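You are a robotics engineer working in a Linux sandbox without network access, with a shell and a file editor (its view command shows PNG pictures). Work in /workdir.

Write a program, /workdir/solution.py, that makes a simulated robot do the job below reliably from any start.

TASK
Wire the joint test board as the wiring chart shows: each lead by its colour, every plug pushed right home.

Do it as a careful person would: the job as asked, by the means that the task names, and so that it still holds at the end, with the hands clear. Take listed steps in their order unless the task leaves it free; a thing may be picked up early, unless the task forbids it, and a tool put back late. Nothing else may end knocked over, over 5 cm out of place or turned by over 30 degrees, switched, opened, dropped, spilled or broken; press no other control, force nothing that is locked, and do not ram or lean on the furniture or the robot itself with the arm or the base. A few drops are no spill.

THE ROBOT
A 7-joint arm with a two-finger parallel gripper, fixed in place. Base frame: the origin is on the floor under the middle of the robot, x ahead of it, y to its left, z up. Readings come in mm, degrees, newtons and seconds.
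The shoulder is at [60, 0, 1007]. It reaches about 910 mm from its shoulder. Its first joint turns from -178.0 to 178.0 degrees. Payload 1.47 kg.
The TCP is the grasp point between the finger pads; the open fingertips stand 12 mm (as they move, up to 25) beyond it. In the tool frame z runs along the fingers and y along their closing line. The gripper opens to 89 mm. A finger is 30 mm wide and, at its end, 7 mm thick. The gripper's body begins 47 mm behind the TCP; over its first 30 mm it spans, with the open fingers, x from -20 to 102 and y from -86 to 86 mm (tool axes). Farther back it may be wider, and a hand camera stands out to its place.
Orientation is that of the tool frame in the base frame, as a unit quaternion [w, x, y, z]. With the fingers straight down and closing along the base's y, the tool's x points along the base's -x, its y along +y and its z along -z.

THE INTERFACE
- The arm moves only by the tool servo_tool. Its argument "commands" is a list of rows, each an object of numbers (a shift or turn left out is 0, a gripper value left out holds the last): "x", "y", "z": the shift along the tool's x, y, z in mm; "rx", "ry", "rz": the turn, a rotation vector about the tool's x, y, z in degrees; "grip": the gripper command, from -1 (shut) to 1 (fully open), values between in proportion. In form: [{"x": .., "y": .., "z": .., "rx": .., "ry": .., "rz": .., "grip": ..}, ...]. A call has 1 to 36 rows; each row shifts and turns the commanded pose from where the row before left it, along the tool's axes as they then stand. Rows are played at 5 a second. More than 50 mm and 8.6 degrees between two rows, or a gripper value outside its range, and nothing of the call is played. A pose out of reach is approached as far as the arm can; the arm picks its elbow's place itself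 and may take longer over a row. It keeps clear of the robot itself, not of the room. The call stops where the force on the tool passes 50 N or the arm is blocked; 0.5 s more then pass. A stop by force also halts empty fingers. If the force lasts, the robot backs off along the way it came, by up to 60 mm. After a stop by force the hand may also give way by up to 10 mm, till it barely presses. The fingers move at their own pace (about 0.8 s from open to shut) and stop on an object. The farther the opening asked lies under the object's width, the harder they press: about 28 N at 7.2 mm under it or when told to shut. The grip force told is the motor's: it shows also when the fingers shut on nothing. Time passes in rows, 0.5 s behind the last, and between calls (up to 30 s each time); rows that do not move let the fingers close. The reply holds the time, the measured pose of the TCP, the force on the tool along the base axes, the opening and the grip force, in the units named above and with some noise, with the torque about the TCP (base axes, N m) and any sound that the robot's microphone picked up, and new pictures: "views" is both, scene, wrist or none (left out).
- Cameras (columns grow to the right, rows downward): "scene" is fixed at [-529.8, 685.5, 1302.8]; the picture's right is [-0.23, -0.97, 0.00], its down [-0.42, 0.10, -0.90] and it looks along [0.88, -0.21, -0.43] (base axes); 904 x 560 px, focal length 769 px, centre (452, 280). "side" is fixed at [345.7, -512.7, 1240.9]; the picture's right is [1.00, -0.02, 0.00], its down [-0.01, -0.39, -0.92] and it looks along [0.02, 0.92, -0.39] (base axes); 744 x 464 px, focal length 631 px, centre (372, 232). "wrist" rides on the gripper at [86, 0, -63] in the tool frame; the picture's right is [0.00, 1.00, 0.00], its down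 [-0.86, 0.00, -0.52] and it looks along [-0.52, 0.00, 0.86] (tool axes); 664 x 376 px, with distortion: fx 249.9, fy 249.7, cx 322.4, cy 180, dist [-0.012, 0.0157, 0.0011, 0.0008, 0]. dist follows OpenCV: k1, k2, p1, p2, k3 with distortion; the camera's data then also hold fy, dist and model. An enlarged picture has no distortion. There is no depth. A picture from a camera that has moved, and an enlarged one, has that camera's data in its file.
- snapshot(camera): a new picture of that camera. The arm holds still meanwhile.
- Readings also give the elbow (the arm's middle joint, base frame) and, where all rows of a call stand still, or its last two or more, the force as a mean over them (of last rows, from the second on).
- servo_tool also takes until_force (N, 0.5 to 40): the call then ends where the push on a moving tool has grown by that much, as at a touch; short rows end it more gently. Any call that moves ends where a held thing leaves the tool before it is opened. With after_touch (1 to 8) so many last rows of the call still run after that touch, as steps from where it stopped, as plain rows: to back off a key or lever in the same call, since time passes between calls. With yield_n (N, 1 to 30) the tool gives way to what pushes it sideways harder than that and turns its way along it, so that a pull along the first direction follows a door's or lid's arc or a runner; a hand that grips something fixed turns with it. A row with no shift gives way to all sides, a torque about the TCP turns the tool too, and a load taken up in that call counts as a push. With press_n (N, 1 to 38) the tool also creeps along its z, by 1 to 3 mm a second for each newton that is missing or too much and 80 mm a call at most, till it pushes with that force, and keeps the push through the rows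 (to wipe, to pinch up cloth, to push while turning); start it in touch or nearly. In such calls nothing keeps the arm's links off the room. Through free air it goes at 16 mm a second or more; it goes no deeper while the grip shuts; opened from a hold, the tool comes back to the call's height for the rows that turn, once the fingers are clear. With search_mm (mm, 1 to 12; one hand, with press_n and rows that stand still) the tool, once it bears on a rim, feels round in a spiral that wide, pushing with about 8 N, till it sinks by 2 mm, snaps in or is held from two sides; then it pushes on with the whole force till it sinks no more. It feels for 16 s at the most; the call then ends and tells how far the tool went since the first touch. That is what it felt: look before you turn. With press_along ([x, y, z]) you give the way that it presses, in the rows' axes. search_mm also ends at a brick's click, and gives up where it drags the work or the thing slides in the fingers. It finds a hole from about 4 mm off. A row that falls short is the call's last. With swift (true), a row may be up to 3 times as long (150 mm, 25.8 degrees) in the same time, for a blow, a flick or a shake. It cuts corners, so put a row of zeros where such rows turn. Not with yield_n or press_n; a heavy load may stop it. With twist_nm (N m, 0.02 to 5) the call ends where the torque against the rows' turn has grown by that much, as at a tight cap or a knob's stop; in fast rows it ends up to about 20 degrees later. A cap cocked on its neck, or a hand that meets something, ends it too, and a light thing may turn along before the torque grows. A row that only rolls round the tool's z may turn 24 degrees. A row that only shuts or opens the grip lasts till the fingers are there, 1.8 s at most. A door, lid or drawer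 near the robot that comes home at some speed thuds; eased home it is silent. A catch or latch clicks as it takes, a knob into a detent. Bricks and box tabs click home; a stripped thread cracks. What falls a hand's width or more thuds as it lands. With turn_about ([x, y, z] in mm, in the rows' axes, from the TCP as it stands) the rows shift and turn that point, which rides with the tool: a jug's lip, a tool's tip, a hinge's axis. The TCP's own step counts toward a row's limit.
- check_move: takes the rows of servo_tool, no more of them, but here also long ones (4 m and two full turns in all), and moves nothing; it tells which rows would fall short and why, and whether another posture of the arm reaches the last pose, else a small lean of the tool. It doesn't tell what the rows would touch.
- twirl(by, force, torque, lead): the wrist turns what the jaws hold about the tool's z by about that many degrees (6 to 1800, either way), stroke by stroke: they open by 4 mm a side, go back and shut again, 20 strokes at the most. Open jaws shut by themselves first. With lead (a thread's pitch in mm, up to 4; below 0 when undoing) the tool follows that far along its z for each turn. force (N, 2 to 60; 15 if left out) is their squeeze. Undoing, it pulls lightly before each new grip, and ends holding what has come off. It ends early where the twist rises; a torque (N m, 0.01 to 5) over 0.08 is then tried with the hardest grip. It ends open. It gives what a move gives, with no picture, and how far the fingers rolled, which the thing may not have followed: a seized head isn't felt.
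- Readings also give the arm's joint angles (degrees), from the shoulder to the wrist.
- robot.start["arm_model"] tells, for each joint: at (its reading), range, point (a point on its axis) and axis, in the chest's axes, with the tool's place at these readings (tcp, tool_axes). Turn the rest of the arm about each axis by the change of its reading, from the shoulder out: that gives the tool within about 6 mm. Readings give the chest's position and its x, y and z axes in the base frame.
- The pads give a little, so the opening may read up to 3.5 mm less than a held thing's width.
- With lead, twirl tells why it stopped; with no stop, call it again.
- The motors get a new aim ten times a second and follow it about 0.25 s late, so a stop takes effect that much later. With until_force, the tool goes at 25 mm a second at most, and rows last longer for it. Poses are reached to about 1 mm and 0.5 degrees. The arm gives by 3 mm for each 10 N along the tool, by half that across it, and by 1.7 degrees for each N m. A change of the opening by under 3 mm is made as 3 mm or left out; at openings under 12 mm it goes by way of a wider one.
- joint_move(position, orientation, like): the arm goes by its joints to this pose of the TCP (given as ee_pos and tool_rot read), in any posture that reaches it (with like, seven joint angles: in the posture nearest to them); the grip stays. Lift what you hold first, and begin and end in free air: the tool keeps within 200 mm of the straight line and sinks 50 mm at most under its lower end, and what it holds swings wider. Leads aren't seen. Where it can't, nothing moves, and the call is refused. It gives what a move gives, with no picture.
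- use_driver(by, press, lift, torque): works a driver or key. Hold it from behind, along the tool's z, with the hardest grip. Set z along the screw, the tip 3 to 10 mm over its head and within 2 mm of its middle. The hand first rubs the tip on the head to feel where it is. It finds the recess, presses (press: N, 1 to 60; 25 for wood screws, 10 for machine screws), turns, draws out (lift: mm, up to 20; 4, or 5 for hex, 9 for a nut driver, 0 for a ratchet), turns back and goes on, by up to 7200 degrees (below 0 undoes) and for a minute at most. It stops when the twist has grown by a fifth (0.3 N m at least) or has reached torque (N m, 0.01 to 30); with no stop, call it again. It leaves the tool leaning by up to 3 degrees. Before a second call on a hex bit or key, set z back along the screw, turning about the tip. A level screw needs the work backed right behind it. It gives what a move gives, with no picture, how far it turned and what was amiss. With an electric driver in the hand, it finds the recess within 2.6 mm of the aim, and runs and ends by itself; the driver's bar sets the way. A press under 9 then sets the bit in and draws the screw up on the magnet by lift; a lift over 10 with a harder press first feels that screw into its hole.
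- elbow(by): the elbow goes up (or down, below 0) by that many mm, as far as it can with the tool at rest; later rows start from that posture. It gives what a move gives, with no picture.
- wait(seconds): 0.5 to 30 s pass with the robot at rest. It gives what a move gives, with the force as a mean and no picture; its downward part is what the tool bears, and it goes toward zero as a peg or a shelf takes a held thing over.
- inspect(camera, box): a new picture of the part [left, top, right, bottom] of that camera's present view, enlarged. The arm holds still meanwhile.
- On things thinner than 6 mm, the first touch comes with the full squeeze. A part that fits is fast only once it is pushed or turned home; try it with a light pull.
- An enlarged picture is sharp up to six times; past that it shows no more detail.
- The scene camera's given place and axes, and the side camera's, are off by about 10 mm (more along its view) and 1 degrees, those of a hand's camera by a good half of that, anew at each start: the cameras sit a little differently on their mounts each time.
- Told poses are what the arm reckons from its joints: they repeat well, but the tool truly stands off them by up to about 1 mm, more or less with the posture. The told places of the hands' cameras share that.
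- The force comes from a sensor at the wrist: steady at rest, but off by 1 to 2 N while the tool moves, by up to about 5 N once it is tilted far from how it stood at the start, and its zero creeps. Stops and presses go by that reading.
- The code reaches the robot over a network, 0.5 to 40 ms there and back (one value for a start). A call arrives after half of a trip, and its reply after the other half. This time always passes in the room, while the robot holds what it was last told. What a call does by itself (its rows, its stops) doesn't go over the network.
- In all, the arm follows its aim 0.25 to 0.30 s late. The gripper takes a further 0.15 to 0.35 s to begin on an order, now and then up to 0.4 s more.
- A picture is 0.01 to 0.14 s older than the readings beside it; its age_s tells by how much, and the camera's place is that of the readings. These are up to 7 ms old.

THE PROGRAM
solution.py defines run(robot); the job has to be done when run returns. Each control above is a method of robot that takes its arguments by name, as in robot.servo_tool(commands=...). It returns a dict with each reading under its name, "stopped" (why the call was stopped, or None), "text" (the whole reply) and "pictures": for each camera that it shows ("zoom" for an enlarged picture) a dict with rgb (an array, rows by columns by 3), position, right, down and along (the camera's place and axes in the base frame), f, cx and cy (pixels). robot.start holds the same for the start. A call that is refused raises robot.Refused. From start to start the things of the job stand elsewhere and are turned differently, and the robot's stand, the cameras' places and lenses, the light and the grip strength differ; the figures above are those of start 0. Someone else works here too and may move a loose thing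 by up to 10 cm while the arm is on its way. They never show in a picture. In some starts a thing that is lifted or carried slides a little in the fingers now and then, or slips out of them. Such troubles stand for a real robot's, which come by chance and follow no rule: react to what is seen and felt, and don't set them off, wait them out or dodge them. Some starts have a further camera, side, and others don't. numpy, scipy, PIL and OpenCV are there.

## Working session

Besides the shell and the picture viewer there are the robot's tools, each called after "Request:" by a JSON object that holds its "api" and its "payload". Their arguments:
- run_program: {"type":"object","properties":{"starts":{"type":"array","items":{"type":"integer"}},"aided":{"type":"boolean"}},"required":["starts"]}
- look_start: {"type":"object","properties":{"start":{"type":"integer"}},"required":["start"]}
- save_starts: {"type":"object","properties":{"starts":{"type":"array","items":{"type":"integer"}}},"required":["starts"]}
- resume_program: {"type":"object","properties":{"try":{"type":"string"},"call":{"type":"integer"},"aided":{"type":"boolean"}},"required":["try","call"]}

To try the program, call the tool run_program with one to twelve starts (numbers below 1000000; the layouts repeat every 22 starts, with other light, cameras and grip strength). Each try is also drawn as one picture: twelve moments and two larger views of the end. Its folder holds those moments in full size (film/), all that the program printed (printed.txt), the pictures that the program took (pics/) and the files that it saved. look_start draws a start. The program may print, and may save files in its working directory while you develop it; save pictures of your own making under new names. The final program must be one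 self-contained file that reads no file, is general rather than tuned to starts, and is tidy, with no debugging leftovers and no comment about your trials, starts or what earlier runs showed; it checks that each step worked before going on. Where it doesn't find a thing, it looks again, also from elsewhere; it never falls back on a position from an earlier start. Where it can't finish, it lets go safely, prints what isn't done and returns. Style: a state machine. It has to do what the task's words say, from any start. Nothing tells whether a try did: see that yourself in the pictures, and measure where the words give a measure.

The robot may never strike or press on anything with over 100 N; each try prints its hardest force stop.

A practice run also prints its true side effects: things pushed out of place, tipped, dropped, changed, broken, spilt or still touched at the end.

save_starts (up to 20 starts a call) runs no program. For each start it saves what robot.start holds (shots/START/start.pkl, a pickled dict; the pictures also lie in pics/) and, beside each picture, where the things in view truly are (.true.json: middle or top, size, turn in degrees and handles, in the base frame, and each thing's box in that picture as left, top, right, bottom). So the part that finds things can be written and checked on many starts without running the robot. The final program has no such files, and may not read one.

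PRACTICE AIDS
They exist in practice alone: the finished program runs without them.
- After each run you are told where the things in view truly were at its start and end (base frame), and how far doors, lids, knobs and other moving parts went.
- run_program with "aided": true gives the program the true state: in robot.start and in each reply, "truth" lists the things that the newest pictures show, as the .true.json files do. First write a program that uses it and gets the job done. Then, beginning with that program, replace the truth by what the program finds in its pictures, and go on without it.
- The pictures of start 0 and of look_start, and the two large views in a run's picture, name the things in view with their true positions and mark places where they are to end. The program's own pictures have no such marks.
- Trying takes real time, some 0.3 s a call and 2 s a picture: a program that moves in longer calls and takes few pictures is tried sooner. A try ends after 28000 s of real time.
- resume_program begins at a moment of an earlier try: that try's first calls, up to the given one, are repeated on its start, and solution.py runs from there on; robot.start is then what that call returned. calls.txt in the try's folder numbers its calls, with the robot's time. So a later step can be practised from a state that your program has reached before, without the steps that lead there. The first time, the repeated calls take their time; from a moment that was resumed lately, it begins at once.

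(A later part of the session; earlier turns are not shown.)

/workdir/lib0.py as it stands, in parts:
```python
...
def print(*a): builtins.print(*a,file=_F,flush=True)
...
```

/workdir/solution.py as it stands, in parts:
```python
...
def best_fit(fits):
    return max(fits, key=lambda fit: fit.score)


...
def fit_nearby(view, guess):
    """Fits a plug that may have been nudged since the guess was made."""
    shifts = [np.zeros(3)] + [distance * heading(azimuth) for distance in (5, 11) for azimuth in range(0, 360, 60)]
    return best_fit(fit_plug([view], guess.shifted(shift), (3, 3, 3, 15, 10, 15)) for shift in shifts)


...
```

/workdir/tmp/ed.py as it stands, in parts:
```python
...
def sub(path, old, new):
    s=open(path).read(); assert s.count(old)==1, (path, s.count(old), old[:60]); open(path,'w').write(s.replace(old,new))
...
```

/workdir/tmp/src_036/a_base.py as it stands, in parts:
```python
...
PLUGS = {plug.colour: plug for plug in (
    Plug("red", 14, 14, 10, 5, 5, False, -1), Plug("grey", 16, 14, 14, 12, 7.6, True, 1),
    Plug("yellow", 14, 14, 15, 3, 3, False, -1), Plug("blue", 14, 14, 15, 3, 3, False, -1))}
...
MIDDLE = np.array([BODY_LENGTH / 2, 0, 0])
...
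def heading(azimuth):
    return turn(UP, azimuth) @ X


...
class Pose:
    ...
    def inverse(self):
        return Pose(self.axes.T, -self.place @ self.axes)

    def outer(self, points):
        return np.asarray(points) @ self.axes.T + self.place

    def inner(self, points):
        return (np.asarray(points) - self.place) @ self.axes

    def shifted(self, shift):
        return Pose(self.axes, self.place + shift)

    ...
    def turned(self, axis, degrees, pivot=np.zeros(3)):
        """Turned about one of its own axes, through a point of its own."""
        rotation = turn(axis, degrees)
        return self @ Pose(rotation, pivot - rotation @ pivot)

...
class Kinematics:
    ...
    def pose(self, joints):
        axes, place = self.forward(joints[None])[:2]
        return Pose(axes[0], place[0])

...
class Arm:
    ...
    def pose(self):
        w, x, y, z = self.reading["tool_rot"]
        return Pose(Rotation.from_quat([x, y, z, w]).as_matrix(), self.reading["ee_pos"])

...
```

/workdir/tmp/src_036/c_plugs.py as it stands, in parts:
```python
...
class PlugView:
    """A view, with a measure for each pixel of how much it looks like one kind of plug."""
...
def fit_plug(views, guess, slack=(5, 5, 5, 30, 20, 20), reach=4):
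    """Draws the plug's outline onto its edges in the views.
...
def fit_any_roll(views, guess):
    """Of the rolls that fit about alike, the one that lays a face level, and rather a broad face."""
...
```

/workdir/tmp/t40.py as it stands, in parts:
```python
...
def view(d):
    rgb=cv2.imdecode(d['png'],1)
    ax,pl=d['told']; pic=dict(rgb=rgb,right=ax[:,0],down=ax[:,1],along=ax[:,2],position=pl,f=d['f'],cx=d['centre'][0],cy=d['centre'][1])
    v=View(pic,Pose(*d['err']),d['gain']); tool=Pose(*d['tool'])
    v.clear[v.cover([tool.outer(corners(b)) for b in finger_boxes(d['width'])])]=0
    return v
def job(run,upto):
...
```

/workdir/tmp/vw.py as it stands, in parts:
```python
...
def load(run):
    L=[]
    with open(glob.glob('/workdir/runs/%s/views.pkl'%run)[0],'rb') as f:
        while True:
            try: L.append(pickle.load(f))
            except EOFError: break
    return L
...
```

Request:
{"api": "run_program", "payload": {"starts": [142,143,144,145,146,147,148,149,150,151,152,153]}}

```text
start 142: the program ran to its end; ended at 635 s after 320 calls; force stops 0; side effects: none; picture: runs/039_start142/film.png
truly, at the start (base frame, mm): red lead middle [607.0, 254.0, 761.0]; red plug middle [525.0, 200.0, 765.0], turned -43.0 degrees; red plug middle [560.0, 168.0, 765.0], turned -43.0 degrees; grey lead middle [470.0, 382.0, 761.0]; grey plug middle [386.0, 326.0, 765.0], turned -43.0 degrees; grey plug middle [421.0, 294.0, 765.0], turned -43.0 degrees; yellow lead middle [538.0, 318.0, 761.0]; yellow plug middle [454.0, 262.0, 765.0], turned -43.0 degrees; yellow plug middle [490.0, 230.0, 765.0], turned -43.0 degrees; blue lead middle [677.0, 191.0, 761.0]; blue plug middle [593.0, 135.0, 765.0], turned -43.0 degrees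; blue plug middle [628.0, 102.0, 765.0], turned -43.0 degrees; kitting board middle [552.0, 264.0, 754.0], turned -43.0 degrees; violet test lamp plug middle [849.0, 198.0, 825.0], turned -135.0 degrees
truly, at the end (base frame, mm): red lead middle [233.0, 621.0, 902.0]; red plug middle [197.0, 572.0, 807.0], turned -54.0 degrees; red plug middle [270.0, 642.0, 819.0], turned 6.0 degrees; grey lead middle [291.0, 562.0, 832.0]; grey plug middle [239.0, 538.0, 805.0], turned -38.0 degrees; grey plug middle [342.0, 584.0, 817.0], turned -40.0 degrees; yellow lead middle [329.0, 497.0, 891.0]; yellow plug middle [330.0, 465.0, 805.0], turned -69.0 degrees; yellow plug middle [282.0, 504.0, 805.0], turned -66.0 degrees; blue lead middle [383.0, 498.0, 896.0]; blue plug middle [366.0, 436.0, 805.0], turned -54.0 degrees; blue plug middle [415.0, 525.0, 805.0], turned 111.0 degrees; joint test board middle [311.0, 545.0, 777.0], turned -39.0 degrees; wiring chart middle [406.0, 853.0, 883.0], turned -48.0 degrees
truly, parts that move: test lamp switch turns from -7 (shut) to 7 (open) degrees: 7 at the start, 7 to 7 on the way, 7 at the end; tracker power switch turns from -7 (shut) to 7 (open) degrees: -7 at the start, -7 to -7 on the way, -7 at the end; log key slides from 0 (shut) to 5 (open) mm: -0 at the start, -0 to -0 on the way, -0 at the end
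t 635.3 survey:None@34

start 143: the program ran to its end; ended at 637 s after 324 calls; force stops 0; side effects: none; picture: runs/039_start143/film.png
truly, at the start (base frame, mm): red lead middle [686.0, 226.0, 761.0]; red plug middle [600.0, 178.0, 765.0], turned -47.0 degrees; red plug middle [633.0, 143.0, 765.0], turned -47.0 degrees; grey lead middle [558.0, 363.0, 761.0]; grey plug middle [470.0, 314.0, 765.0], turned -47.0 degrees; grey plug middle [503.0, 279.0, 765.0], turned -47.0 degrees; yellow lead middle [622.0, 294.0, 761.0]; yellow plug middle [534.0, 245.0, 765.0], turned -47.0 degrees; yellow plug middle [567.0, 210.0, 765.0], turned -47.0 degrees; blue lead middle [751.0, 158.0, 761.0]; blue plug middle [663.0, 108.0, 765.0], turned -47.0 degrees; blue plug middle [696.0, 73.0, 765.0], turned -47.0 degrees; joint test board middle [364.0, 508.0, 777.0], turned -37.0 degrees; kitting board middle [632.0, 239.0, 754.0], turned -47.0 degrees
truly, at the end (base frame, mm): red lead middle [282.0, 584.0, 901.0]; red plug middle [250.0, 532.0, 807.0], turned -52.0 degrees; red plug middle [321.0, 604.0, 819.0], turned 8.0 degrees; grey lead middle [337.0, 528.0, 837.0]; grey plug middle [293.0, 499.0, 805.0], turned -37.0 degrees; grey plug middle [394.0, 548.0, 817.0], turned -38.0 degrees; yellow lead middle [382.0, 457.0, 892.0]; yellow plug middle [385.0, 429.0, 805.0], turned -67.0 degrees; yellow plug middle [336.0, 467.0, 805.0], turned -52.0 degrees; blue lead middle [417.0, 476.0, 881.0]; blue plug middle [422.0, 401.0, 805.0], turned -21.0 degrees; blue plug middle [469.0, 491.0, 805.0], turned 112.0 degrees; joint test board middle [364.0, 508.0, 777.0], turned -37.0 degrees; wiring chart middle [452.0, 834.0, 883.0],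 turned -45.0 degrees
truly, parts that move: test lamp switch turns from -7 (shut) to 7 (open) degrees: 7 at the start, 7 to 7 on the way, 7 at the end; tracker power switch turns from -7 (shut) to 7 (open) degrees: -7 at the start, -7 to -7 on the way, -7 at the end; log key slides from 0 (shut) to 5 (open) mm: -0 at the start, -0 to -0 on the way, -0 at the end
t 637.0 survey:None@34

start 144: the program ran to its end; ended at 627 s after 326 calls; force stops 0; side effects: none; picture: runs/039_start144/film.png
truly, at the start (base frame, mm): red lead middle [458.0, 278.0, 761.0]; red plug middle [375.0, 226.0, 765.0], turned -44.0 degrees; red plug middle [409.0, 192.0, 765.0], turned -44.0 degrees; grey lead middle [323.0, 409.0, 761.0]; grey plug middle [238.0, 355.0, 765.0], turned -44.0 degrees; grey plug middle [273.0, 321.0, 765.0], turned -44.0 degrees; yellow lead middle [391.0, 343.0, 761.0]; yellow plug middle [306.0, 289.0, 765.0], turned -44.0 degrees; yellow plug middle [340.0, 256.0, 765.0], turned -44.0 degrees; blue lead middle [527.0, 213.0, 761.0]; blue plug middle [441.0, 159.0, 765.0], turned -44.0 degrees; blue plug middle [476.0, 126.0, 765.0], turned -44.0 degrees; kitting board middle [404.0, 289.0, 754.0], turned -44.0 degrees; violet test lamp cord middle [544.0, 428.0, 756.0]; violet test lamp plug middle [672.0, 234.0, 825.0], turned -135.0 degrees; tracker power switch middle [597.0, 598.0, 800.0], turned to -7.0 degrees (shut -7.0, open 7.0)
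truly, at the end (base frame, mm): red lead middle [84.0, 697.0, 901.0]; red plug middle [29.0, 666.0, 807.0], turned -67.0 degrees; red plug middle [127.0, 691.0, 819.0], turned -24.0 degrees; grey lead middle [119.0, 639.0, 861.0]; grey plug middle [49.0, 616.0, 805.0], turned -69.0 degrees; grey plug middle [162.0, 605.0, 817.0], turned -69.0 degrees; yellow lead middle [107.0, 543.0, 889.0]; yellow plug middle [92.0, 508.0, 805.0], turned -68.0 degrees; yellow plug middle [69.0, 565.0, 805.0], turned -69.0 degrees; blue lead middle [148.0, 524.0, 887.0]; blue plug middle [109.0, 465.0, 805.0], turned -85.0 degrees; blue plug middle [196.0, 518.0, 805.0], turned 97.0 degrees; joint test board middle [115.0, 586.0, 777.0], turned -68.0 degrees
truly, parts that move: tracker power switch turns from -7 (shut) to 7 (open) degrees: -7 at the start, -7 to -7 on the way, -7 at the end; test lamp switch turns from -7 (shut) to 7 (open) degrees: 7 at the start, 7 to 7 on the way, 7 at the end
t 627.0 survey:None@35

start 145: the program ran to its end; ended at 682 s after 347 calls; force stops 0; side effects: none; picture: runs/039_start145/film.png
truly, at the start (base frame, mm): red lead middle [528.0, 282.0, 761.0]; red plug middle [441.0, 236.0, 765.0], turned -48.0 degrees; red plug middle [473.0, 200.0, 765.0], turned -49.0 degrees; grey lead middle [404.0, 423.0, 761.0]; grey plug middle [315.0, 376.0, 765.0], turned -48.0 degrees; grey plug middle [347.0, 340.0, 765.0], turned -49.0 degrees; yellow lead middle [466.0, 352.0, 761.0]; yellow plug middle [377.0, 305.0, 765.0], turned -48.0 degrees; yellow plug middle [409.0, 269.0, 765.0], turned -49.0 degrees; blue lead middle [591.0, 212.0, 761.0]; blue plug middle [501.0, 164.0, 765.0], turned -48.0 degrees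; blue plug middle [533.0, 128.0, 765.0], turned -49.0 degrees; joint test board middle [164.0, 545.0, 777.0], turned -39.0 degrees
truly, at the end (base frame, mm): red lead middle [83.0, 626.0, 901.0]; red plug middle [50.0, 573.0, 807.0], turned -40.0 degrees; red plug middle [124.0, 642.0, 819.0], turned 6.0 degrees; grey lead middle [150.0, 592.0, 857.0]; grey plug middle [92.0, 539.0, 805.0], turned -40.0 degrees; grey plug middle [196.0, 583.0, 817.0], turned -41.0 degrees; yellow lead middle [179.0, 499.0, 890.0]; yellow plug middle [182.0, 465.0, 805.0], turned -55.0 degrees; yellow plug middle [134.0, 504.0, 805.0], turned -39.0 degrees; blue lead middle [227.0, 502.0, 891.0]; blue plug middle [217.0, 436.0, 805.0], turned -54.0 degrees; blue plug middle [268.0, 524.0, 805.0], turned 110.0 degrees; joint test board middle [164.0, 545.0, 777.0], turned -39.0 degrees
truly, parts that move: test lamp switch turns from -7 (shut) to 7 (open) degrees: 7 at the start, 7 to 7 on the way, 7 at the end; tracker power switch turns from -7 (shut) to 7 (open) degrees: -7 at the start, -7 to -7 on the way, -7 at the end; log key slides from 0 (shut) to 5 (open) mm: -0 at the start, -0 to -0 on the way, -0 at the end
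t 681.7 survey:None@34 pick:grey@300

start 146: the program ran to its end; ended at 727 s after 367 calls; force stops 0; side effects: none; picture: runs/039_start146/film.png
truly, at the start (base frame, mm): red lead middle [691.0, 286.0, 761.0]; red plug middle [606.0, 236.0, 765.0], turned -45.0 degrees; red plug middle [640.0, 202.0, 765.0], turned -45.0 degrees; grey lead middle [559.0, 420.0, 761.0]; grey plug middle [473.0, 368.0, 765.0], turned -45.0 degrees; grey plug middle [506.0, 334.0, 765.0], turned -45.0 degrees; yellow lead middle [625.0, 353.0, 761.0]; yellow plug middle [538.0, 301.0, 765.0], turned -45.0 degrees; yellow plug middle [572.0, 267.0, 765.0], turned -45.0 degrees; blue lead middle [758.0, 220.0, 761.0]; blue plug middle [671.0, 168.0, 765.0], turned -45.0 degrees; blue plug middle [705.0, 134.0, 765.0], turned -45.0 degrees; kitting board middle [636.0, 298.0, 754.0], turned -45.0 degrees
truly, at the end (base frame, mm): red lead middle [285.0, 681.0, 902.0]; red plug middle [247.0, 634.0, 807.0], turned -59.0 degrees; red plug middle [324.0, 699.0, 819.0], turned 4.0 degrees; grey lead middle [344.0, 635.0, 824.0]; grey plug middle [286.0, 597.0, 805.0], turned -43.0 degrees; grey plug middle [392.0, 636.0, 817.0], turned -44.0 degrees; yellow lead middle [370.0, 545.0, 893.0]; yellow plug middle [372.0, 518.0, 805.0], turned -73.0 degrees; yellow plug middle [326.0, 560.0, 805.0], turned -74.0 degrees; blue lead middle [411.0, 561.0, 882.0]; blue plug middle [406.0, 487.0, 805.0], turned -58.0 degrees; blue plug middle [461.0, 573.0, 805.0], turned 107.0 degrees; joint test board middle [358.0, 599.0, 777.0], turned -43.0 degrees; wiring chart middle [452.0, 905.0, 883.0], turned -45.0 degrees
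truly, parts that move: test lamp switch turns from -7 (shut) to 7 (open) degrees: 7 at the start, 7 to 7 on the way, 7 at the end; tracker power switch turns from -7 (shut) to 7 (open) degrees: -7 at the start, -7 to -7 on the way, -7 at the end; log key slides from 0 (shut) to 5 (open) mm: -0 at the start, -0 to -0 on the way, -0 at the end
t 727.2 survey:None@34 pick:yellow@482 pick:yellow@512

start 147: the program ran to its end; ended at 616 s after 331 calls; force stops 0; side effects: none; picture: runs/039_start147/film.png
truly, at the start (base frame, mm): red lead middle [465.0, 231.0, 761.0]; red plug middle [378.0, 185.0, 765.0], turned -48.0 degrees; red plug middle [410.0, 149.0, 765.0], turned -48.0 degrees; grey lead middle [339.0, 371.0, 761.0]; grey plug middle [251.0, 323.0, 765.0], turned -48.0 degrees; grey plug middle [283.0, 288.0, 765.0], turned -48.0 degrees; yellow lead middle [402.0, 301.0, 761.0]; yellow plug middle [313.0, 253.0, 765.0], turned -48.0 degrees; yellow plug middle [346.0, 218.0, 765.0], turned -48.0 degrees; blue lead middle [529.0, 162.0, 761.0]; blue plug middle [439.0, 114.0, 765.0], turned -48.0 degrees; blue plug middle [472.0, 78.0, 765.0], turned -48.0 degrees; kitting board middle [411.0, 246.0, 754.0], turned -48.0 degrees; violet test lamp cord middle [579.0, 393.0, 756.0]; violet test lamp plug middle [707.0, 198.0, 825.0], turned -135.0 degrees
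truly, at the end (base frame, mm): red lead middle [35.0, 599.0, 858.0]; red plug middle [23.0, 517.0, 807.0], turned -35.0 degrees; red plug middle [91.0, 592.0, 819.0], turned -37.0 degrees; grey lead middle [112.0, 516.0, 837.0]; grey plug middle [68.0, 486.0, 805.0], turned -36.0 degrees; grey plug middle [167.0, 539.0, 817.0], turned -35.0 degrees; yellow lead middle [159.0, 454.0, 890.0]; yellow plug middle [163.0, 420.0, 805.0], turned -51.0 degrees; yellow plug middle [112.0, 455.0, 805.0], turned -36.0 degrees; blue lead middle [206.0, 462.0, 891.0]; blue plug middle [201.0, 393.0, 805.0], turned -51.0 degrees; blue plug middle [244.0, 485.0, 805.0], turned 116.0 degrees; joint test board middle [139.0, 498.0, 777.0], turned -35.0 degrees
truly, parts that move: test lamp switch turns from -7 (shut) to 7 (open) degrees: 7 at the start, 7 to 7 on the way, 7 at the end; tracker power switch turns from -7 (shut) to 7 (open) degrees: -7 at the start, -7 to -7 on the way, -7 at the end; log key slides from 0 (shut) to 5 (open) mm: -0 at the start, -0 to -0 on the way, -0 at the end
t 616.0 survey:None@33

start 148: the program ran to its end; ended at 771 s after 406 calls; force stops 0; side effects: none; picture: runs/039_start148/film.png
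truly, at the start (base frame, mm): red lead middle [618.0, 244.0, 761.0]; red plug middle [533.0, 194.0, 765.0], turned -45.0 degrees; red plug middle [567.0, 160.0, 765.0], turned -45.0 degrees; grey lead middle [486.0, 379.0, 761.0]; grey plug middle [400.0, 327.0, 765.0], turned -45.0 degrees; grey plug middle [434.0, 293.0, 765.0], turned -45.0 degrees; yellow lead middle [552.0, 311.0, 761.0]; yellow plug middle [466.0, 260.0, 765.0], turned -45.0 degrees; yellow plug middle [499.0, 226.0, 765.0], turned -45.0 degrees; blue lead middle [685.0, 178.0, 761.0]; blue plug middle [598.0, 126.0, 765.0], turned -45.0 degrees; blue plug middle [631.0, 92.0, 765.0], turned -45.0 degrees; joint test board middle [308.0, 536.0, 777.0], turned -22.0 degrees; kitting board middle [564.0, 257.0, 754.0], turned -45.0 degrees
truly, at the end (base frame, mm): red lead middle [215.0, 584.0, 903.0]; red plug middle [191.0, 530.0, 807.0], turned -53.0 degrees; red plug middle [241.0, 618.0, 819.0], turned 23.0 degrees; grey lead middle [301.0, 537.0, 831.0]; grey plug middle [241.0, 509.0, 805.0], turned -22.0 degrees; grey plug middle [326.0, 583.0, 817.0], turned -24.0 degrees; yellow lead middle [339.0, 491.0, 891.0]; yellow plug middle [349.0, 465.0, 805.0], turned -67.0 degrees; yellow plug middle [291.0, 489.0, 805.0], turned -8.0 degrees; blue lead middle [386.0, 512.0, 896.0]; blue plug middle [392.0, 448.0, 805.0], turned -21.0 degrees; blue plug middle [413.0, 547.0, 805.0], turned 130.0 degrees; joint test board middle [308.0, 536.0, 777.0], turned -22.0 degrees; wiring chart middle [381.0, 834.0, 883.0], turned -45.0 degrees
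truly, parts that move: test lamp switch turns from -7 (shut) to 7 (open) degrees: 7 at the start, 7 to 7 on the way, 7 at the end; tracker power switch turns from -7 (shut) to 7 (open) degrees: -7 at the start, -7 to -7 on the way, -7 at the end; log key slides from 0 (shut) to 5 (open) mm: -0 at the start, -0 to -0 on the way, -0 at the end
t 770.6 survey:None@34 put_back:blue@683 survey:blue@706

start 149: the program ran to its end; ended at 639 s after 324 calls; force stops 0; side effects: none; picture: runs/039_start149/film.png
truly, at the start (base frame, mm): red lead middle [639.0, 268.0, 761.0]; red plug middle [553.0, 219.0, 765.0], turned -46.0 degrees; red plug middle [587.0, 184.0, 765.0], turned -46.0 degrees; grey lead middle [509.0, 403.0, 761.0]; grey plug middle [422.0, 353.0, 765.0], turned -46.0 degrees; grey plug middle [455.0, 318.0, 765.0], turned -46.0 degrees; yellow lead middle [573.0, 335.0, 761.0]; yellow plug middle [486.0, 285.0, 765.0], turned -46.0 degrees; yellow plug middle [520.0, 250.0, 765.0], turned -46.0 degrees; blue lead middle [704.0, 200.0, 761.0]; blue plug middle [617.0, 149.0, 765.0], turned -46.0 degrees; blue plug middle [650.0, 115.0, 765.0], turned -46.0 degrees; joint test board middle [335.0, 542.0, 777.0], turned -48.0 degrees
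truly, at the end (base frame, mm): red lead middle [268.0, 633.0, 901.0]; red plug middle [227.0, 587.0, 807.0], turned -64.0 degrees; red plug middle [310.0, 645.0, 819.0], turned -3.0 degrees; grey lead middle [325.0, 578.0, 827.0]; grey plug middle [263.0, 546.0, 805.0], turned -47.0 degrees; grey plug middle [372.0, 576.0, 817.0], turned -48.0 degrees; yellow lead middle [343.0, 496.0, 890.0]; yellow plug middle [342.0, 461.0, 805.0], turned -63.0 degrees; yellow plug middle [300.0, 507.0, 805.0], turned -62.0 degrees; blue lead middle [390.0, 493.0, 890.0]; blue plug middle [373.0, 426.0, 805.0], turned -61.0 degrees; blue plug middle [435.0, 507.0, 805.0], turned 105.0 degrees; joint test board middle [335.0, 542.0, 777.0], turned -48.0 degrees
truly, parts that move: test lamp switch turns from -7 (shut) to 7 (open) degrees: 7 at the start, 7 to 7 on the way, 7 at the end; tracker power switch turns from -7 (shut) to 7 (open) degrees: -7 at the start, -7 to -7 on the way, -7 at the end
t 639.3 survey:None@34

start 150: the program ran to its end; ended at 660 s after 341 calls; force stops 0; side effects: none; picture: runs/039_start150/film.png
truly, at the start (base frame, mm): red lead middle [574.0, 331.0, 761.0]; red plug middle [491.0, 277.0, 765.0], turned -43.0 degrees; red plug middle [526.0, 245.0, 765.0], turned -43.0 degrees; grey lead middle [437.0, 460.0, 761.0]; grey plug middle [353.0, 405.0, 765.0], turned -43.0 degrees; grey plug middle [388.0, 372.0, 765.0], turned -43.0 degrees; yellow lead middle [505.0, 395.0, 761.0]; yellow plug middle [421.0, 340.0, 765.0], turned -43.0 degrees; yellow plug middle [456.0, 307.0, 765.0], turned -43.0 degrees; blue lead middle [643.0, 266.0, 761.0]; blue plug middle [558.0, 211.0, 765.0], turned -43.0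 degrees; blue plug middle [593.0, 178.0, 765.0], turned -43.0 degrees; kitting board middle [519.0, 341.0, 754.0], turned -43.0 degrees; joint test board middle [278.0, 630.0, 777.0], turned -33.0 degrees
truly, at the end (base frame, mm): red lead middle [194.0, 698.0, 902.0]; red plug middle [162.0, 646.0, 807.0], turned -49.0 degrees; red plug middle [228.0, 723.0, 819.0], turned 11.0 degrees; grey lead middle [272.0, 631.0, 831.0]; grey plug middle [208.0, 616.0, 805.0], turned -33.0 degrees; grey plug middle [305.0, 672.0, 817.0], turned -34.0 degrees; yellow lead middle [299.0, 581.0, 891.0]; yellow plug middle [305.0, 553.0, 805.0], turned -48.0 degrees; yellow plug middle [253.0, 587.0, 805.0], turned -47.0 degrees; blue lead middle [342.0, 600.0, 886.0]; blue plug middle [344.0, 527.0, 805.0], turned -49.0 degrees; blue plug middle [384.0, 621.0, 805.0], turned 118.0 degrees; joint test board middle [278.0, 630.0, 777.0], turned -33.0 degrees; kitting board middle [519.0, 341.0, 754.0], turned -43.0 degrees; test lamp switch middle [621.0, 746.0, 779.0], turned to 7.0 degrees (shut -7.0, open 7.0); violet test lamp cord middle [686.0, 498.0, 756.0]
truly, parts that move: test lamp switch turns from -7 (shut) to 7 (open) degrees: 7 at the start, 7 to 7 on the way, 7 at the end; tracker power switch turns from -7 (shut) to 7 (open) degrees: -7 at the start, -7 to -7 on the way, -7 at the end; log key slides from 0 (shut) to 5 (open) mm: -0 at the start, -0 to -0 on the way, -0 at the end
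t 659.9 survey:None@32

start 151: the program ran to its end; ended at 623 s after 319 calls; force stops 0; side effects: none; picture: runs/039_start151/film.png
truly, at the start (base frame, mm): red lead middle [605.0, 340.0, 761.0]; red plug middle [522.0, 286.0, 765.0], turned -43.0 degrees; red plug middle [557.0, 253.0, 765.0], turned -43.0 degrees; grey lead middle [467.0, 468.0, 761.0]; grey plug middle [383.0, 412.0, 765.0], turned -43.0 degrees; grey plug middle [418.0, 380.0, 765.0], turned -43.0 degrees; yellow lead middle [536.0, 404.0, 761.0]; yellow plug middle [452.0, 348.0, 765.0], turned -43.0 degrees; yellow plug middle [487.0, 316.0, 765.0], turned -43.0 degrees; blue lead middle [674.0, 276.0, 761.0]; blue plug middle [590.0, 220.0, 765.0], turned -43.0 degrees; blue plug middle [625.0, 188.0, 765.0], turned -43.0 degrees; joint test board middle [226.0, 629.0, 777.0], turned -39.0 degrees
truly, at the end (base frame, mm): red lead middle [142.0, 712.0, 900.0]; red plug middle [112.0, 656.0, 807.0], turned -39.0 degrees; red plug middle [185.0, 726.0, 819.0], turned 22.0 degrees; grey lead middle [201.0, 650.0, 838.0]; grey plug middle [155.0, 622.0, 805.0], turned -39.0 degrees; grey plug middle [257.0, 668.0, 817.0], turned -40.0 degrees; yellow lead middle [242.0, 579.0, 891.0]; yellow plug middle [246.0, 550.0, 805.0], turned -54.0 degrees; yellow plug middle [197.0, 589.0, 805.0], turned -55.0 degrees; blue lead middle [287.0, 594.0, 886.0]; blue plug middle [282.0, 521.0, 805.0], turned -54.0 degrees; blue plug middle [330.0, 610.0, 805.0], turned 113.0 degrees; joint test board middle [226.0, 629.0, 777.0], turned -39.0 degrees
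truly, parts that move: test lamp switch turns from -7 (shut) to 7 (open) degrees: 7 at the start, 7 to 7 on the way, 7 at the end; tracker power switch turns from -7 (shut) to 7 (open) degrees: -7 at the start, -7 to -7 on the way, -7 at the end
t 623.4 survey:None@32

start 152: the program ran to its end; ended at 625 s after 326 calls; force stops 0; side effects: none; picture: runs/039_start152/film.png
truly, at the start (base frame, mm): red lead middle [649.0, 223.0, 761.0]; red plug middle [559.0, 182.0, 765.0], turned -51.0 degrees; red plug middle [590.0, 145.0, 765.0], turned -51.0 degrees; grey lead middle [532.0, 370.0, 761.0]; grey plug middle [440.0, 327.0, 765.0], turned -51.0 degrees; grey plug middle [470.0, 290.0, 765.0], turned -51.0 degrees; yellow lead middle [590.0, 297.0, 761.0]; yellow plug middle [499.0, 254.0, 765.0], turned -51.0 degrees; yellow plug middle [529.0, 217.0, 765.0], turned -51.0 degrees; blue lead middle [708.0, 150.0, 761.0]; blue plug middle [617.0, 108.0, 765.0], turned -51.0 degrees; blue plug middle [647.0, 70.0, 765.0], turned -51.0 degrees; joint test board middle [330.0, 563.0, 777.0], turned -60.0 degrees; kitting board middle [596.0, 241.0, 754.0], turned -51.0 degrees
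truly, at the end (base frame, mm): red lead middle [283.0, 664.0, 902.0]; red plug middle [233.0, 629.0, 807.0], turned -77.0 degrees; red plug middle [327.0, 668.0, 819.0], turned 15.0 degrees; grey lead middle [332.0, 615.0, 840.0]; grey plug middle [261.0, 583.0, 805.0], turned -61.0 degrees; grey plug middle [373.0, 588.0, 817.0], turned -62.0 degrees; yellow lead middle [329.0, 522.0, 887.0]; yellow plug middle [319.0, 482.0, 805.0], turned -59.0 degrees; yellow plug middle [288.0, 536.0, 805.0], turned -60.0 degrees; blue lead middle [371.0, 508.0, 885.0]; blue plug middle [341.0, 442.0, 805.0], turned -75.0 degrees; blue plug middle [419.0, 507.0, 805.0], turned 92.0 degrees; joint test board middle [330.0, 563.0, 777.0], turned -60.0 degrees
truly, parts that move: test lamp switch turns from -7 (shut) to 7 (open) degrees: 7 at the start, 7 to 7 on the way, 7 at the end
t 625.3 survey:None@34

start 153: the program ran to its end; ended at 636 s after 321 calls; force stops 0; side effects: none; picture: runs/039_start153/film.png
truly, at the start (base frame, mm): red lead middle [511.0, 303.0, 761.0]; red plug middle [421.0, 263.0, 765.0], turned -52.0 degrees; red plug middle [451.0, 225.0, 765.0], turned -52.0 degrees; grey lead middle [395.0, 451.0, 761.0]; grey plug middle [304.0, 410.0, 765.0], turned -52.0 degrees; grey plug middle [333.0, 372.0, 765.0], turned -52.0 degrees; yellow lead middle [453.0, 377.0, 761.0]; yellow plug middle [361.0, 335.0, 765.0], turned -52.0 degrees; yellow plug middle [391.0, 298.0, 765.0], turned -52.0 degrees; blue lead middle [570.0, 229.0, 761.0]; blue plug middle [477.0, 188.0, 765.0], turned -52.0 degrees; blue plug middle [507.0, 150.0, 765.0], turned -52.0 degrees; joint test board middle [215.0, 662.0, 777.0],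 turned -55.0 degrees
truly, at the end (base frame, mm): red lead middle [159.0, 757.0, 903.0]; red plug middle [113.0, 719.0, 807.0], turned -66.0 degrees; red plug middle [202.0, 766.0, 819.0], turned 21.0 degrees; grey lead middle [197.0, 687.0, 837.0]; grey plug middle [144.0, 675.0, 805.0], turned -54.0 degrees; grey plug middle [255.0, 691.0, 817.0], turned -56.0 degrees; yellow lead middle [218.0, 621.0, 888.0]; yellow plug middle [211.0, 580.0, 805.0], turned -55.0 degrees; yellow plug middle [175.0, 631.0, 805.0], turned -57.0 degrees; blue lead middle [260.0, 613.0, 884.0]; blue plug middle [237.0, 542.0, 805.0], turned -56.0 degrees; blue plug middle [309.0, 614.0, 805.0], turned 96.0 degrees; joint test board middle [215.0, 662.0, 777.0], turned -55.0 degrees
truly, parts that move: test lamp switch turns from -7 (shut) to 7 (open) degrees: 7 at the start, 7 to 7 on the way, 7 at the end; tracker power switch turns from -7 (shut) to 7 (open) degrees: -7 at the start, -7 to -7 on the way, -7 at the end
t 635.9 survey:None@32
```

```bash
cd /workdir/tmp; python3 sm.py 039_start145 200 400; python3 sm.py 039_start146 380 600; python3 sm.py 039_start148 400 800; for i in 142 143 144 147 149 150 151 152 153; do python3 sm.py 039_start$i | grep -E 'nosnap|REF|FORCE|short|<|doubt|LOST|UNSEEN' | sed "s/^/$i: /"; done
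```

```text
== 039_start145
268 gre DRIV F[0.85 [195,16,15]L1] +3 LOST(c48 th24 d-1.5)
300 gre DRIV F[0.88 [194,17,15]L3] +3 +4 (c36 th24 d-1.5 w16.7) S:[ 0.9 -0. -0. ] sw0 H0.73/23 nosnap S:[ 0.8 -0.1 -0. ] sw0 H0.84/27 SNAP
390 yel CHA F[0.97 [364,-58,16]L0;0.96 [317,-51,16]L0] +3 +4 (c5 th28 d0.0 w13.9) spot[224,-50] S:[ 0.5 -0. -0. ] sw-15 H0.99/27 SNAP
== 039_start146
448 yel CURR F[0.93 [223,-39,21]L6] +3 +4 (c49 th20 d1.5 w19.1)
482 yel CURR F[0.95 [223,-40,21]L7;0.78 [63,-50,60]L74] +3 +4 (c37 th28 d4.5 w19.1)
512 yel CURR F[0.95 [223,-40,21]L6;0.80 [63,-50,59]L78] +3 +4 (c39 th11 d1.5 w14.1) S:[ 0.7 -0.6 -0. ] sw-30 H0.99/14 SNAP
574 blu CHB F[0.97 [522,-106,15]L2;0.97 [570,-108,15]L2] +3 +4 (c24 th11 d-0.0 w14.1) spot[270,-50] S:[-0.1 -0.6 -0. ] sw-15 H0.98/10 SNAP
== 039_start148
404 yel CURR F[0.94 [222,-50,19]L23] +3 +4 (c1 th28 d6.0 w14.1) S:[-0.1 -1.5 -0. ] sw15 H0.97/27 SNAP
458 blu CHB F[0.96 [424,-270,15]L2;0.97 [468,-289,16]L1] +3 +4 (c8 th28 d-0.0 w14.1) spot[270,-50] S:[-0.1 -1.3 -0. ] sw0 H0.97/20 SNAP
542 blu FORC F[0.97 [249,-27,18]L-12] +3 +1 (c29 th24 d-3.0 w14.1) S:[ 0.1 -0.8 -0. ] sw60 H0.89/27 nosnap nosnap S:[ 0.1 -2.1 -0. ] sw60 H0.90/27 nosnap nosnap S:[ 0.1 -1.7 -0. ] sw60 H0.92/27 nosnap nosnap S:[-0. -2.1 -0. ] sw60 H0.93/27 nosnap nosnap PUT_BACK SURVEY
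706 blu FORC F[0.95 [249,-28,18]L10] +3 +4 (c7 th28 d4.5 w14.1) S:[ 0.4 0.8 -0. ] sw60 H0.96/28 SNAP
757 blu CHECK
142: 123 red 24 F[0.93 [-2,-141,14]L36] +3 +4 (c7 th28 d6.0 w14.0) S:[-0.4 -1. -0. ] sw45 H0.98/28 nosnap SNAP
144: 195 gre JOIN F[0.85 [304,49,15]L1;0.83 [260,29,19]L-15] +3 +4 (c5 th28 d0.0 w15.9) spot[218,19] S:[-1.3 -1.4] sw0 H0.89/28 nosnap SNAP
144: 556 blu FORC REF REF F[0.94 [266,-32,11]L20] +3 +4 (c10 th28 d6.0 w14.0) S:[ 0.2 -0.2] sw75 H0.98/25 SNAP
147: 40 red POWE F[0.97 [421,-132,16]L0;0.97 [374,-122,16]L1] +3 +4 (c7 th28 d0.0 w14.1) spot[75,-146] REF REF S:[-0.1 -0.5 -0. ] sw0 H0.99/28 SNAP
147: 119 red 24 REF REF F[0.93 [47,-114,14]L37] +3 +4 (c27 th34 d-0.0 w14.1) S:[-0.5 -0.5 -0. ] sw0 H0.99/30 SNAP
147: 327 yel CHA F[0.97 [329,-111,16]L1;0.97 [282,-101,16]L1] +3 +4 (c5 th28 d-0.0 w14.1) spot[224,-50] S:[ 0. -0. -0.] sw-15 H0.99/28 SNAP short
147: 407 yel CURR REF F[0.96 [217,-39,19]L13;0.69 [68,-50,55]L-35] +3 +4 (c2 th28 d6.0 w14.1) REF S:[ 0.4 -0.5 -0. ] sw0 H0.98/27 SNAP short
147: 466 blu CHB REF F[0.97 [512,-154,15]L2;0.97 [466,-143,15]L2] +3 +4 (c8 th28 d0.0 w14.1) spot[270,-50] S:[-0.2 -0.2 -0. ] sw-15 H0.98/28 SNAP
149: 123 red 24 F[0.92 [3,-141,13]L36] +3 +4 (c7 th28 d6.0 w14.1) S:[ 0.1 1. -0. ] sw45 H0.95/27 nosnap SNAP
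150: 122 red 24 F[0.92 [3,-140,13]L38] +3 +4 (c7 th28 d6.0 w14.1) S:[ 0.1 -0.3] sw45 H0.99/27 nosnap SNAP
150: 616 blu CHECK doubt:yellow
153: 41 red POWE F[1.00 [492,-61,16]L-0;1.00 [445,-63,16]L0] +3 +4 (c4 th28 d0.0 w14.1) spot[1,-169] S:[-0.3 -0.5] sw-15 H0.98/28 nosnap SNAP
```

```bash
cd /workdir/runs; awk '/## find blue FORCE/{c++} c==1' 039_start148/dbg.txt | cut -c1-235 | sed -n '1,52p'
```

```text
## find blue FORCE 542.4
    #276 leg 543.8 [110, -172, 235] az90 t72 J [64, -27, -20, 156, 136, 25, -155] F2 w 31.9  []
    #277 leg 545.6 [119, -141, 237] az106 t56 J [51, -12, -19, 143, 84, 50, -101] F2 w 31.9  []
    #278 leg 547.1 [128, -110, 242] az100 t31 J [50, 0, -17, 122, 54, 61, -64] F1 w 31.9  []
    #279 leg 548.6 [137, -79, 239] az81 t14 J [55, 5, -13, 111, 28, 57, -28] F1 w 31.9  []
    #280 leg 550.2 [146, -49, 231] az61 t20 J [53, 6, -2, 115, -6, 40, 16] F1 w 31.9  []
    look 49 460
    #283 leg 552.9 [339, -154, 231] az61 t20 J [27, 6, 0, 115, 6, 40, -16] F0 w 31.9  []
    look 50 460
   > find_plugs ['0.97 [249, -27, 18] az145 lean-12 roll1']
   > plan_grasp cost 29 w14 [249, -27, 18] az145 lean-12 roll1 theta 11 depth -1.5
## pick blue FORCE 553.9
    #286 grip 557.5 [339, -154, 231] az61 t20 J [27, 6, 0, 115, 6, 40, -16] F0 w 31.9  []
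    #287 leg 559.4 [219, -7, 234] az146 t-23 J [52, 39, 2, 60, -23, 87, -67] F1 w 31.9  []
    #289 move 567.0 [219, -8, 83] az146 t-23 J [51, 45, 2, 75, -26, 69, -59] F1 w 31.9  []
    look 51 120
   > fit_nearby alone 0.82 [251, -29, 14] az145 lean1 roll0 | joint [250, -27, 16] az146 lean2 roll1
   > plan_grasp cost 6 w14 [250, -27, 16] az146 lean2 roll1 theta 28 depth 1.5
   > look_closer True views 3
    #291 move 568.8 [229, -15, 55] az146 t-25 J [51, 48, 1, 75, -27, 67, -58] F1 w 31.9  []
    look 52 120
   > fit_nearby alone 0.80 [253, -32, 14] az142 lean-4 roll13 | joint [249, -27, 16] az145 lean2 roll1
   > plan_grasp cost 29 w14 [253, -32, 14] az142 lean-4 roll3 theta 24 depth -3.0
   > look_closer True views 1
    #293 move 571.1 [239, -22, 38] az142 t-29 J [53, 50, -2, 75, -29, 67, -52] F1 w 31.9  []
    #294 grip 572.5 [239, -22, 38] az142 t-29 J [53, 50, -2, 75, -29, 67, -52] F1 w 14.1  []
## carry blue FORCE 572.5
    #295 move 573.8 [238, -22, 74] az142 t-29 J [53, 46, -1, 75, -29, 70, -54] F1 w 14.1  []
    #296 leg 574.8 [238, -22, 135] az142 t-29 J [53, 42, 0, 72, -28, 77, -57] F2 w 14.1  []
    #297 leg 576.5 [202, -7, 139] az148 t15 J [39, 53, 2, 50, 15, 93, -84] F2 w 14.1  []
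    #298 leg 578.2 [166, 9, 137] az150 t64 J [31, 43, -1, 84, 65, 80, -127] F2 w 14.1  []
    look 53 None
   > sight_socket shift [ 0.1 -0.8 -0. ] swing 60
## insert blue FORCE 579.3
    #301 move 582.7 [112, 37, 107] az150 t64 J [35, 45, 2, 86, 68, 73, -128] F2 w 14.1  []
    look 54 76
   > fit_held 0.89 theta 27 from 24 tip moved [0.6 0.4 0.5]
    #303 move 587.3 [112, 38, 90] az150 t61 J [37, 46, 2, 86, 66, 70, -128] F2 w 14.1  []
    #304 press 591.2 [113, 38, 67] az152 t64 J [34, 51, 4, 82, 67, 72, -130] F1 w 14.1 ['the tool went since the first touch: [1.2, -0.8, -8.8]', 'stopped in row 4: it sank and bears again, or is held from two sides; the commanded pose
    #305 press 594.2 [112, 39, 68] az152 t61 J [36, 51, 3, 82, 64, 71, -129] F35 w 14.1  []
    #306 move 597.2 [110, 40, 84] az151 t60 J [36, 48, 3, 84, 64, 70, -127] F2 w 14.1  []
## carry blue FORCE 597.2
    #307 move 598.5 [111, 40, 119] az151 t60 J [36, 44, 3, 84, 63, 71, -124] F2 w 14.1  []
    #308 leg 599.5 [164, 8, 138] az150 t61 J [30, 42, 2, 85, 62, 77, -125] F2 w 14.1  []
    look 55 None
   > sight_socket shift [ 0.1 -2.1 -0. ] swing 60
## insert blue FORCE 600.5
    #311 move 604.0 [113, 36, 107] az150 t61 J [34, 44, 5, 86, 64, 70, -126] F2 w 14.1  []
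    look 56 76
   > fit_held 0.90 theta 27 from 27 tip moved [ 1.  -0.5 -0.1]
    #313 move 611.0 [112, 37, 89] az150 t60 J [35, 46, 4, 87, 65, 68, -127] F2 w 14.1  []
    #314 press 615.1 [113, 38, 67] az151 t64 J [33, 50, 6, 84, 66, 70, -130] F2 w 14.1 ['the tool went since the first touch: [1.3, -1.0, -9.1]', 'stopped in row 4: it sank and bears again, or is held from two sides; the commanded pose
```

```bash
cd /workdir/tmp; cat vw.py | head -40; python3 vw.py 2 660 039_start148:51,52,54,56
```

```text
import pickle,cv2,sys,glob,numpy as np
sys.path.insert(0,'/workdir/tmp'); from mont import mont
def load(run):
    L=[]
    with open(glob.glob('/workdir/runs/%s/views.pkl'%run)[0],'rb') as f:
        while True:
            try: L.append(pickle.load(f))
            except EOFError: break
    return L
if __name__=='__main__':
    cols=int(sys.argv[1]); W=int(sys.argv[2]); ims=[]
    for a in sys.argv[3:]:
        run,sel=a.split(':'); L=load(run)
        idx=[i for i,d in enumerate(L) if d['state']==sel] if sel.isalpha() else eval('['+sel+']')
        for i in idx:
            d=L[i]; im=cv2.imdecode(d['png'],1)[...,::-1]; im=cv2.resize(im,(W,W*376//664),interpolation=cv2.INTER_AREA).copy()
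            cv2.putText(im,'%s %d %s %s'%(run[-8:],i,d['state'],d['colour']),(3,12),0,0.45,(0,255,255),1); ims.append(im)
    mont(ims,cols,'/workdir/tmp/m1.png')
```

View /workdir/tmp/m1.png

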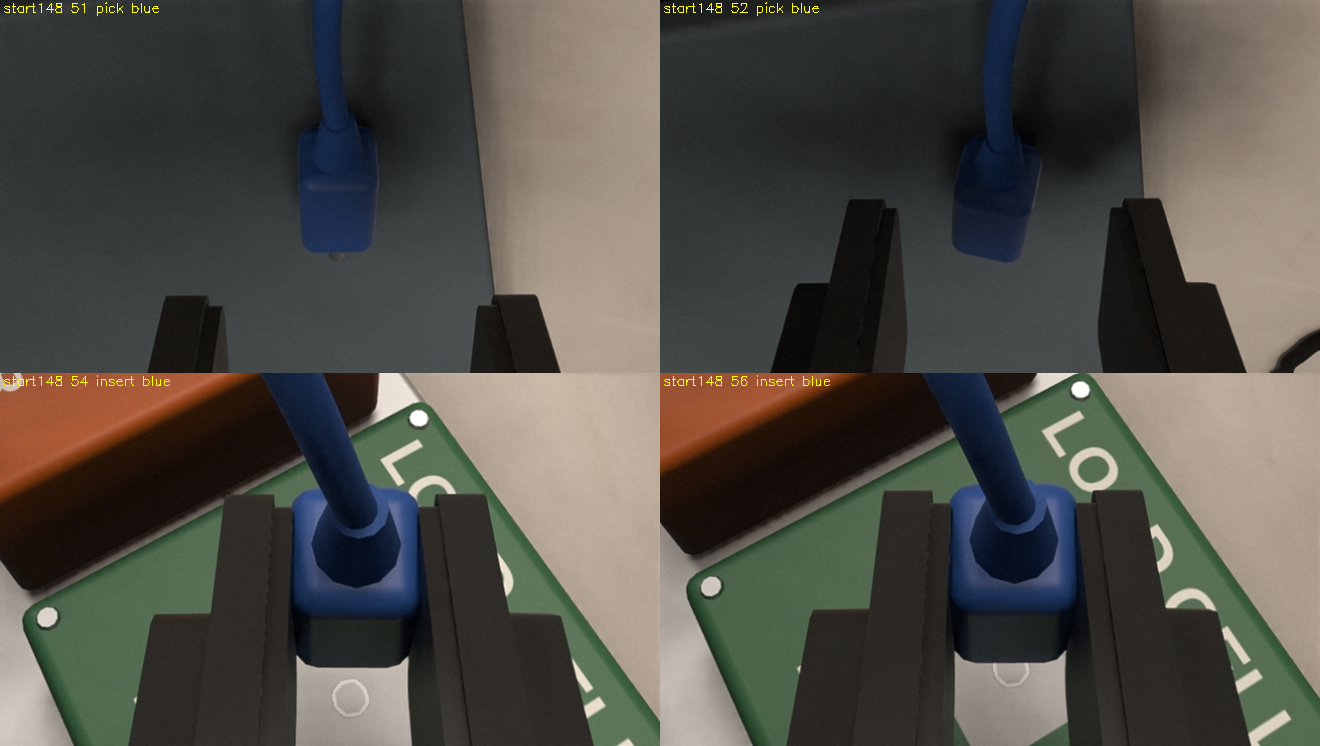

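```bash
cd /workdir/tmp; cat > t53.py <<'EOF'
from t40 import *
np.set_printoptions(precision=1)
run='039_start148'; L=load(run); j,d=job(run,lambda d:d['n']==52); plug=PLUGS['blue']
vs=[PlugView(view(L[i]),plug,j.board) for i in (49,50,51,52)]
g=Pose(*d['plug']); fit=fit_any_roll(vs,g); print(fit.scores, j.board.inner(fit.pose.outer(MIDDLE)))
for dist in (0,5,11):
  for az in range(0,360,60) if dist else [0]:
    f=fit_plug([vs[-1]],fit.pose.shifted(dist*heading(az)),(3,3,3,15,10,15)); q=j.board.inverse()@f.pose
    print(dist,az,'%.2f'%f.score,q.outer(MIDDLE),'lean %.0f roll %.0f'%(np.degrees(np.arcsin(q.axes[2,0])),np.degrees(np.arctan2(q.axes[2,1],-q.axes[2,2]))))
for roll in (-20,20):
  for lean in (0,12,24):
    f=fit_plug([vs[-1]],fit.pose.turned(X,roll).turned(Y,lean),(3,3,3,15,10,15)); q=j.board.inverse()@f.pose
    print('r',roll,lean,'%.2f'%f.score,q.outer(MIDDLE),'lean %.0f roll %.0f'%(np.degrees(np.arcsin(q.axes[2,0])),np.degrees(np.arctan2(q.axes[2,1],-q.axes[2,2]))))
EOF
python3 t53.py; grep -h 'look_closer True views 1' -B2 ../runs/03[49]_*/dbg.txt | grep fit_nearby | cut -c1-140
```

```text
[np.float64(0.9254529795870435), np.float64(0.9354184562113735), np.float64(0.7985823233364097), np.float64(0.3938177942010958)] [247.7 -26.2  16.3]
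0 0 0.79 [248.9 -28.8  15.7] lean -2 roll 13
5 0 0.67 [249.2 -29.2  15.6] lean -2 roll 10
5 60 0.78 [248.2 -28.4  16.1] lean -1 roll 13
5 120 0.78 [247.4 -27.8  16.6] lean -1 roll 13
5 180 0.79 [248.1 -28.4  16.1] lean -1 roll 13
5 240 0.79 [249.6 -29.3  15.3] lean -3 roll 13
5 300 0.79 [250.2 -29.7  15. ] lean -3 roll 14
11 0 0.06 [257.5 -21.7  15.4] lean -2 roll 6
11 60 0.05 [250.7 -15.1  18.7] lean 4 roll 2
11 120 0.38 [240.2 -23.3  16. ] lean 7 roll -1
11 180 0.13 [238.7 -30.6  18.2] lean 3 roll 3
11 240 0.12 [245.8 -35.4  14.5] lean -2 roll 1
11 300 0.80 [251.6 -30.6  14.2] lean -4 roll 13
r -20 0 0.79 [249.  -28.9  15.7] lean -2 roll 14
r -20 12 0.80 [248.4 -28.5  16. ] lean -1 roll 14
r -20 24 0.43 [248.  -27.7  19.1] lean 24 roll 10
r 20 0 0.79 [248.8 -28.8  15.8] lean -2 roll 13
r 20 12 0.40 [246.  -26.5  18.9] lean 12 roll -4
r 20 24 0.39 [247.6 -27.7  19.7] lean 23 roll -0
   > fit_nearby alone 0.86 [200, 5, 17] az-179 lean-0 roll90 | joint [198, 5, 18] az179 lean1 roll78
   > fit_nearby alone 0.78 [254, -38, 17] az139 lean-1 roll18 | joint [254, -37, 16] az143 lean-0 roll4
   > fit_nearby alone 0.80 [253, -32, 14] az142 lean-4 roll13 | joint [249, -27, 16] az145 lean2 roll1
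```

```bash
cd /workdir/tmp; cat > e61.py <<'EOF'
from ed import *
sub(C,'''    """Fits a plug that may have been nudged since the guess was made."""
''','''    """Fits a plug that may have been nudged since the guess was made, by no more than the view calls for."""
''')
sub(C,'''    return best_fit(fit_plug([view], guess.shifted(shift), (3, 3, 3, 15, 10, 15)) for shift in shifts)
''','''    return max((fit_plug([view], guess.shifted(shift), (3, 3, 3, 15, 10, 15)) for shift in shifts),
               key=lambda fit: fit.score - np.linalg.norm(fit.pose.outer(MIDDLE) - guess.outer(MIDDLE)) / 100)
''')
EOF
python3 e61.py; cd ..; ./mk.sh; awk 'length>120{print FILENAME": "FNR}' solution.py; ./mk.sh dev_log.py; cd tmp; SEED=3 N=4 python3 smoke.py
```

```text
t 1092.000000000043 survey:None@29 put_back:grey@270 survey:grey@286 dropped:yellow@377 put_back:blue@606 survey:blue@624 dropped:grey@783 put_back:grey@812 survey:grey@830 put_back:grey@856 survey:grey@874 put_back:grey@912 survey:grey@929 unplug:grey@940 dropped:grey@943
```

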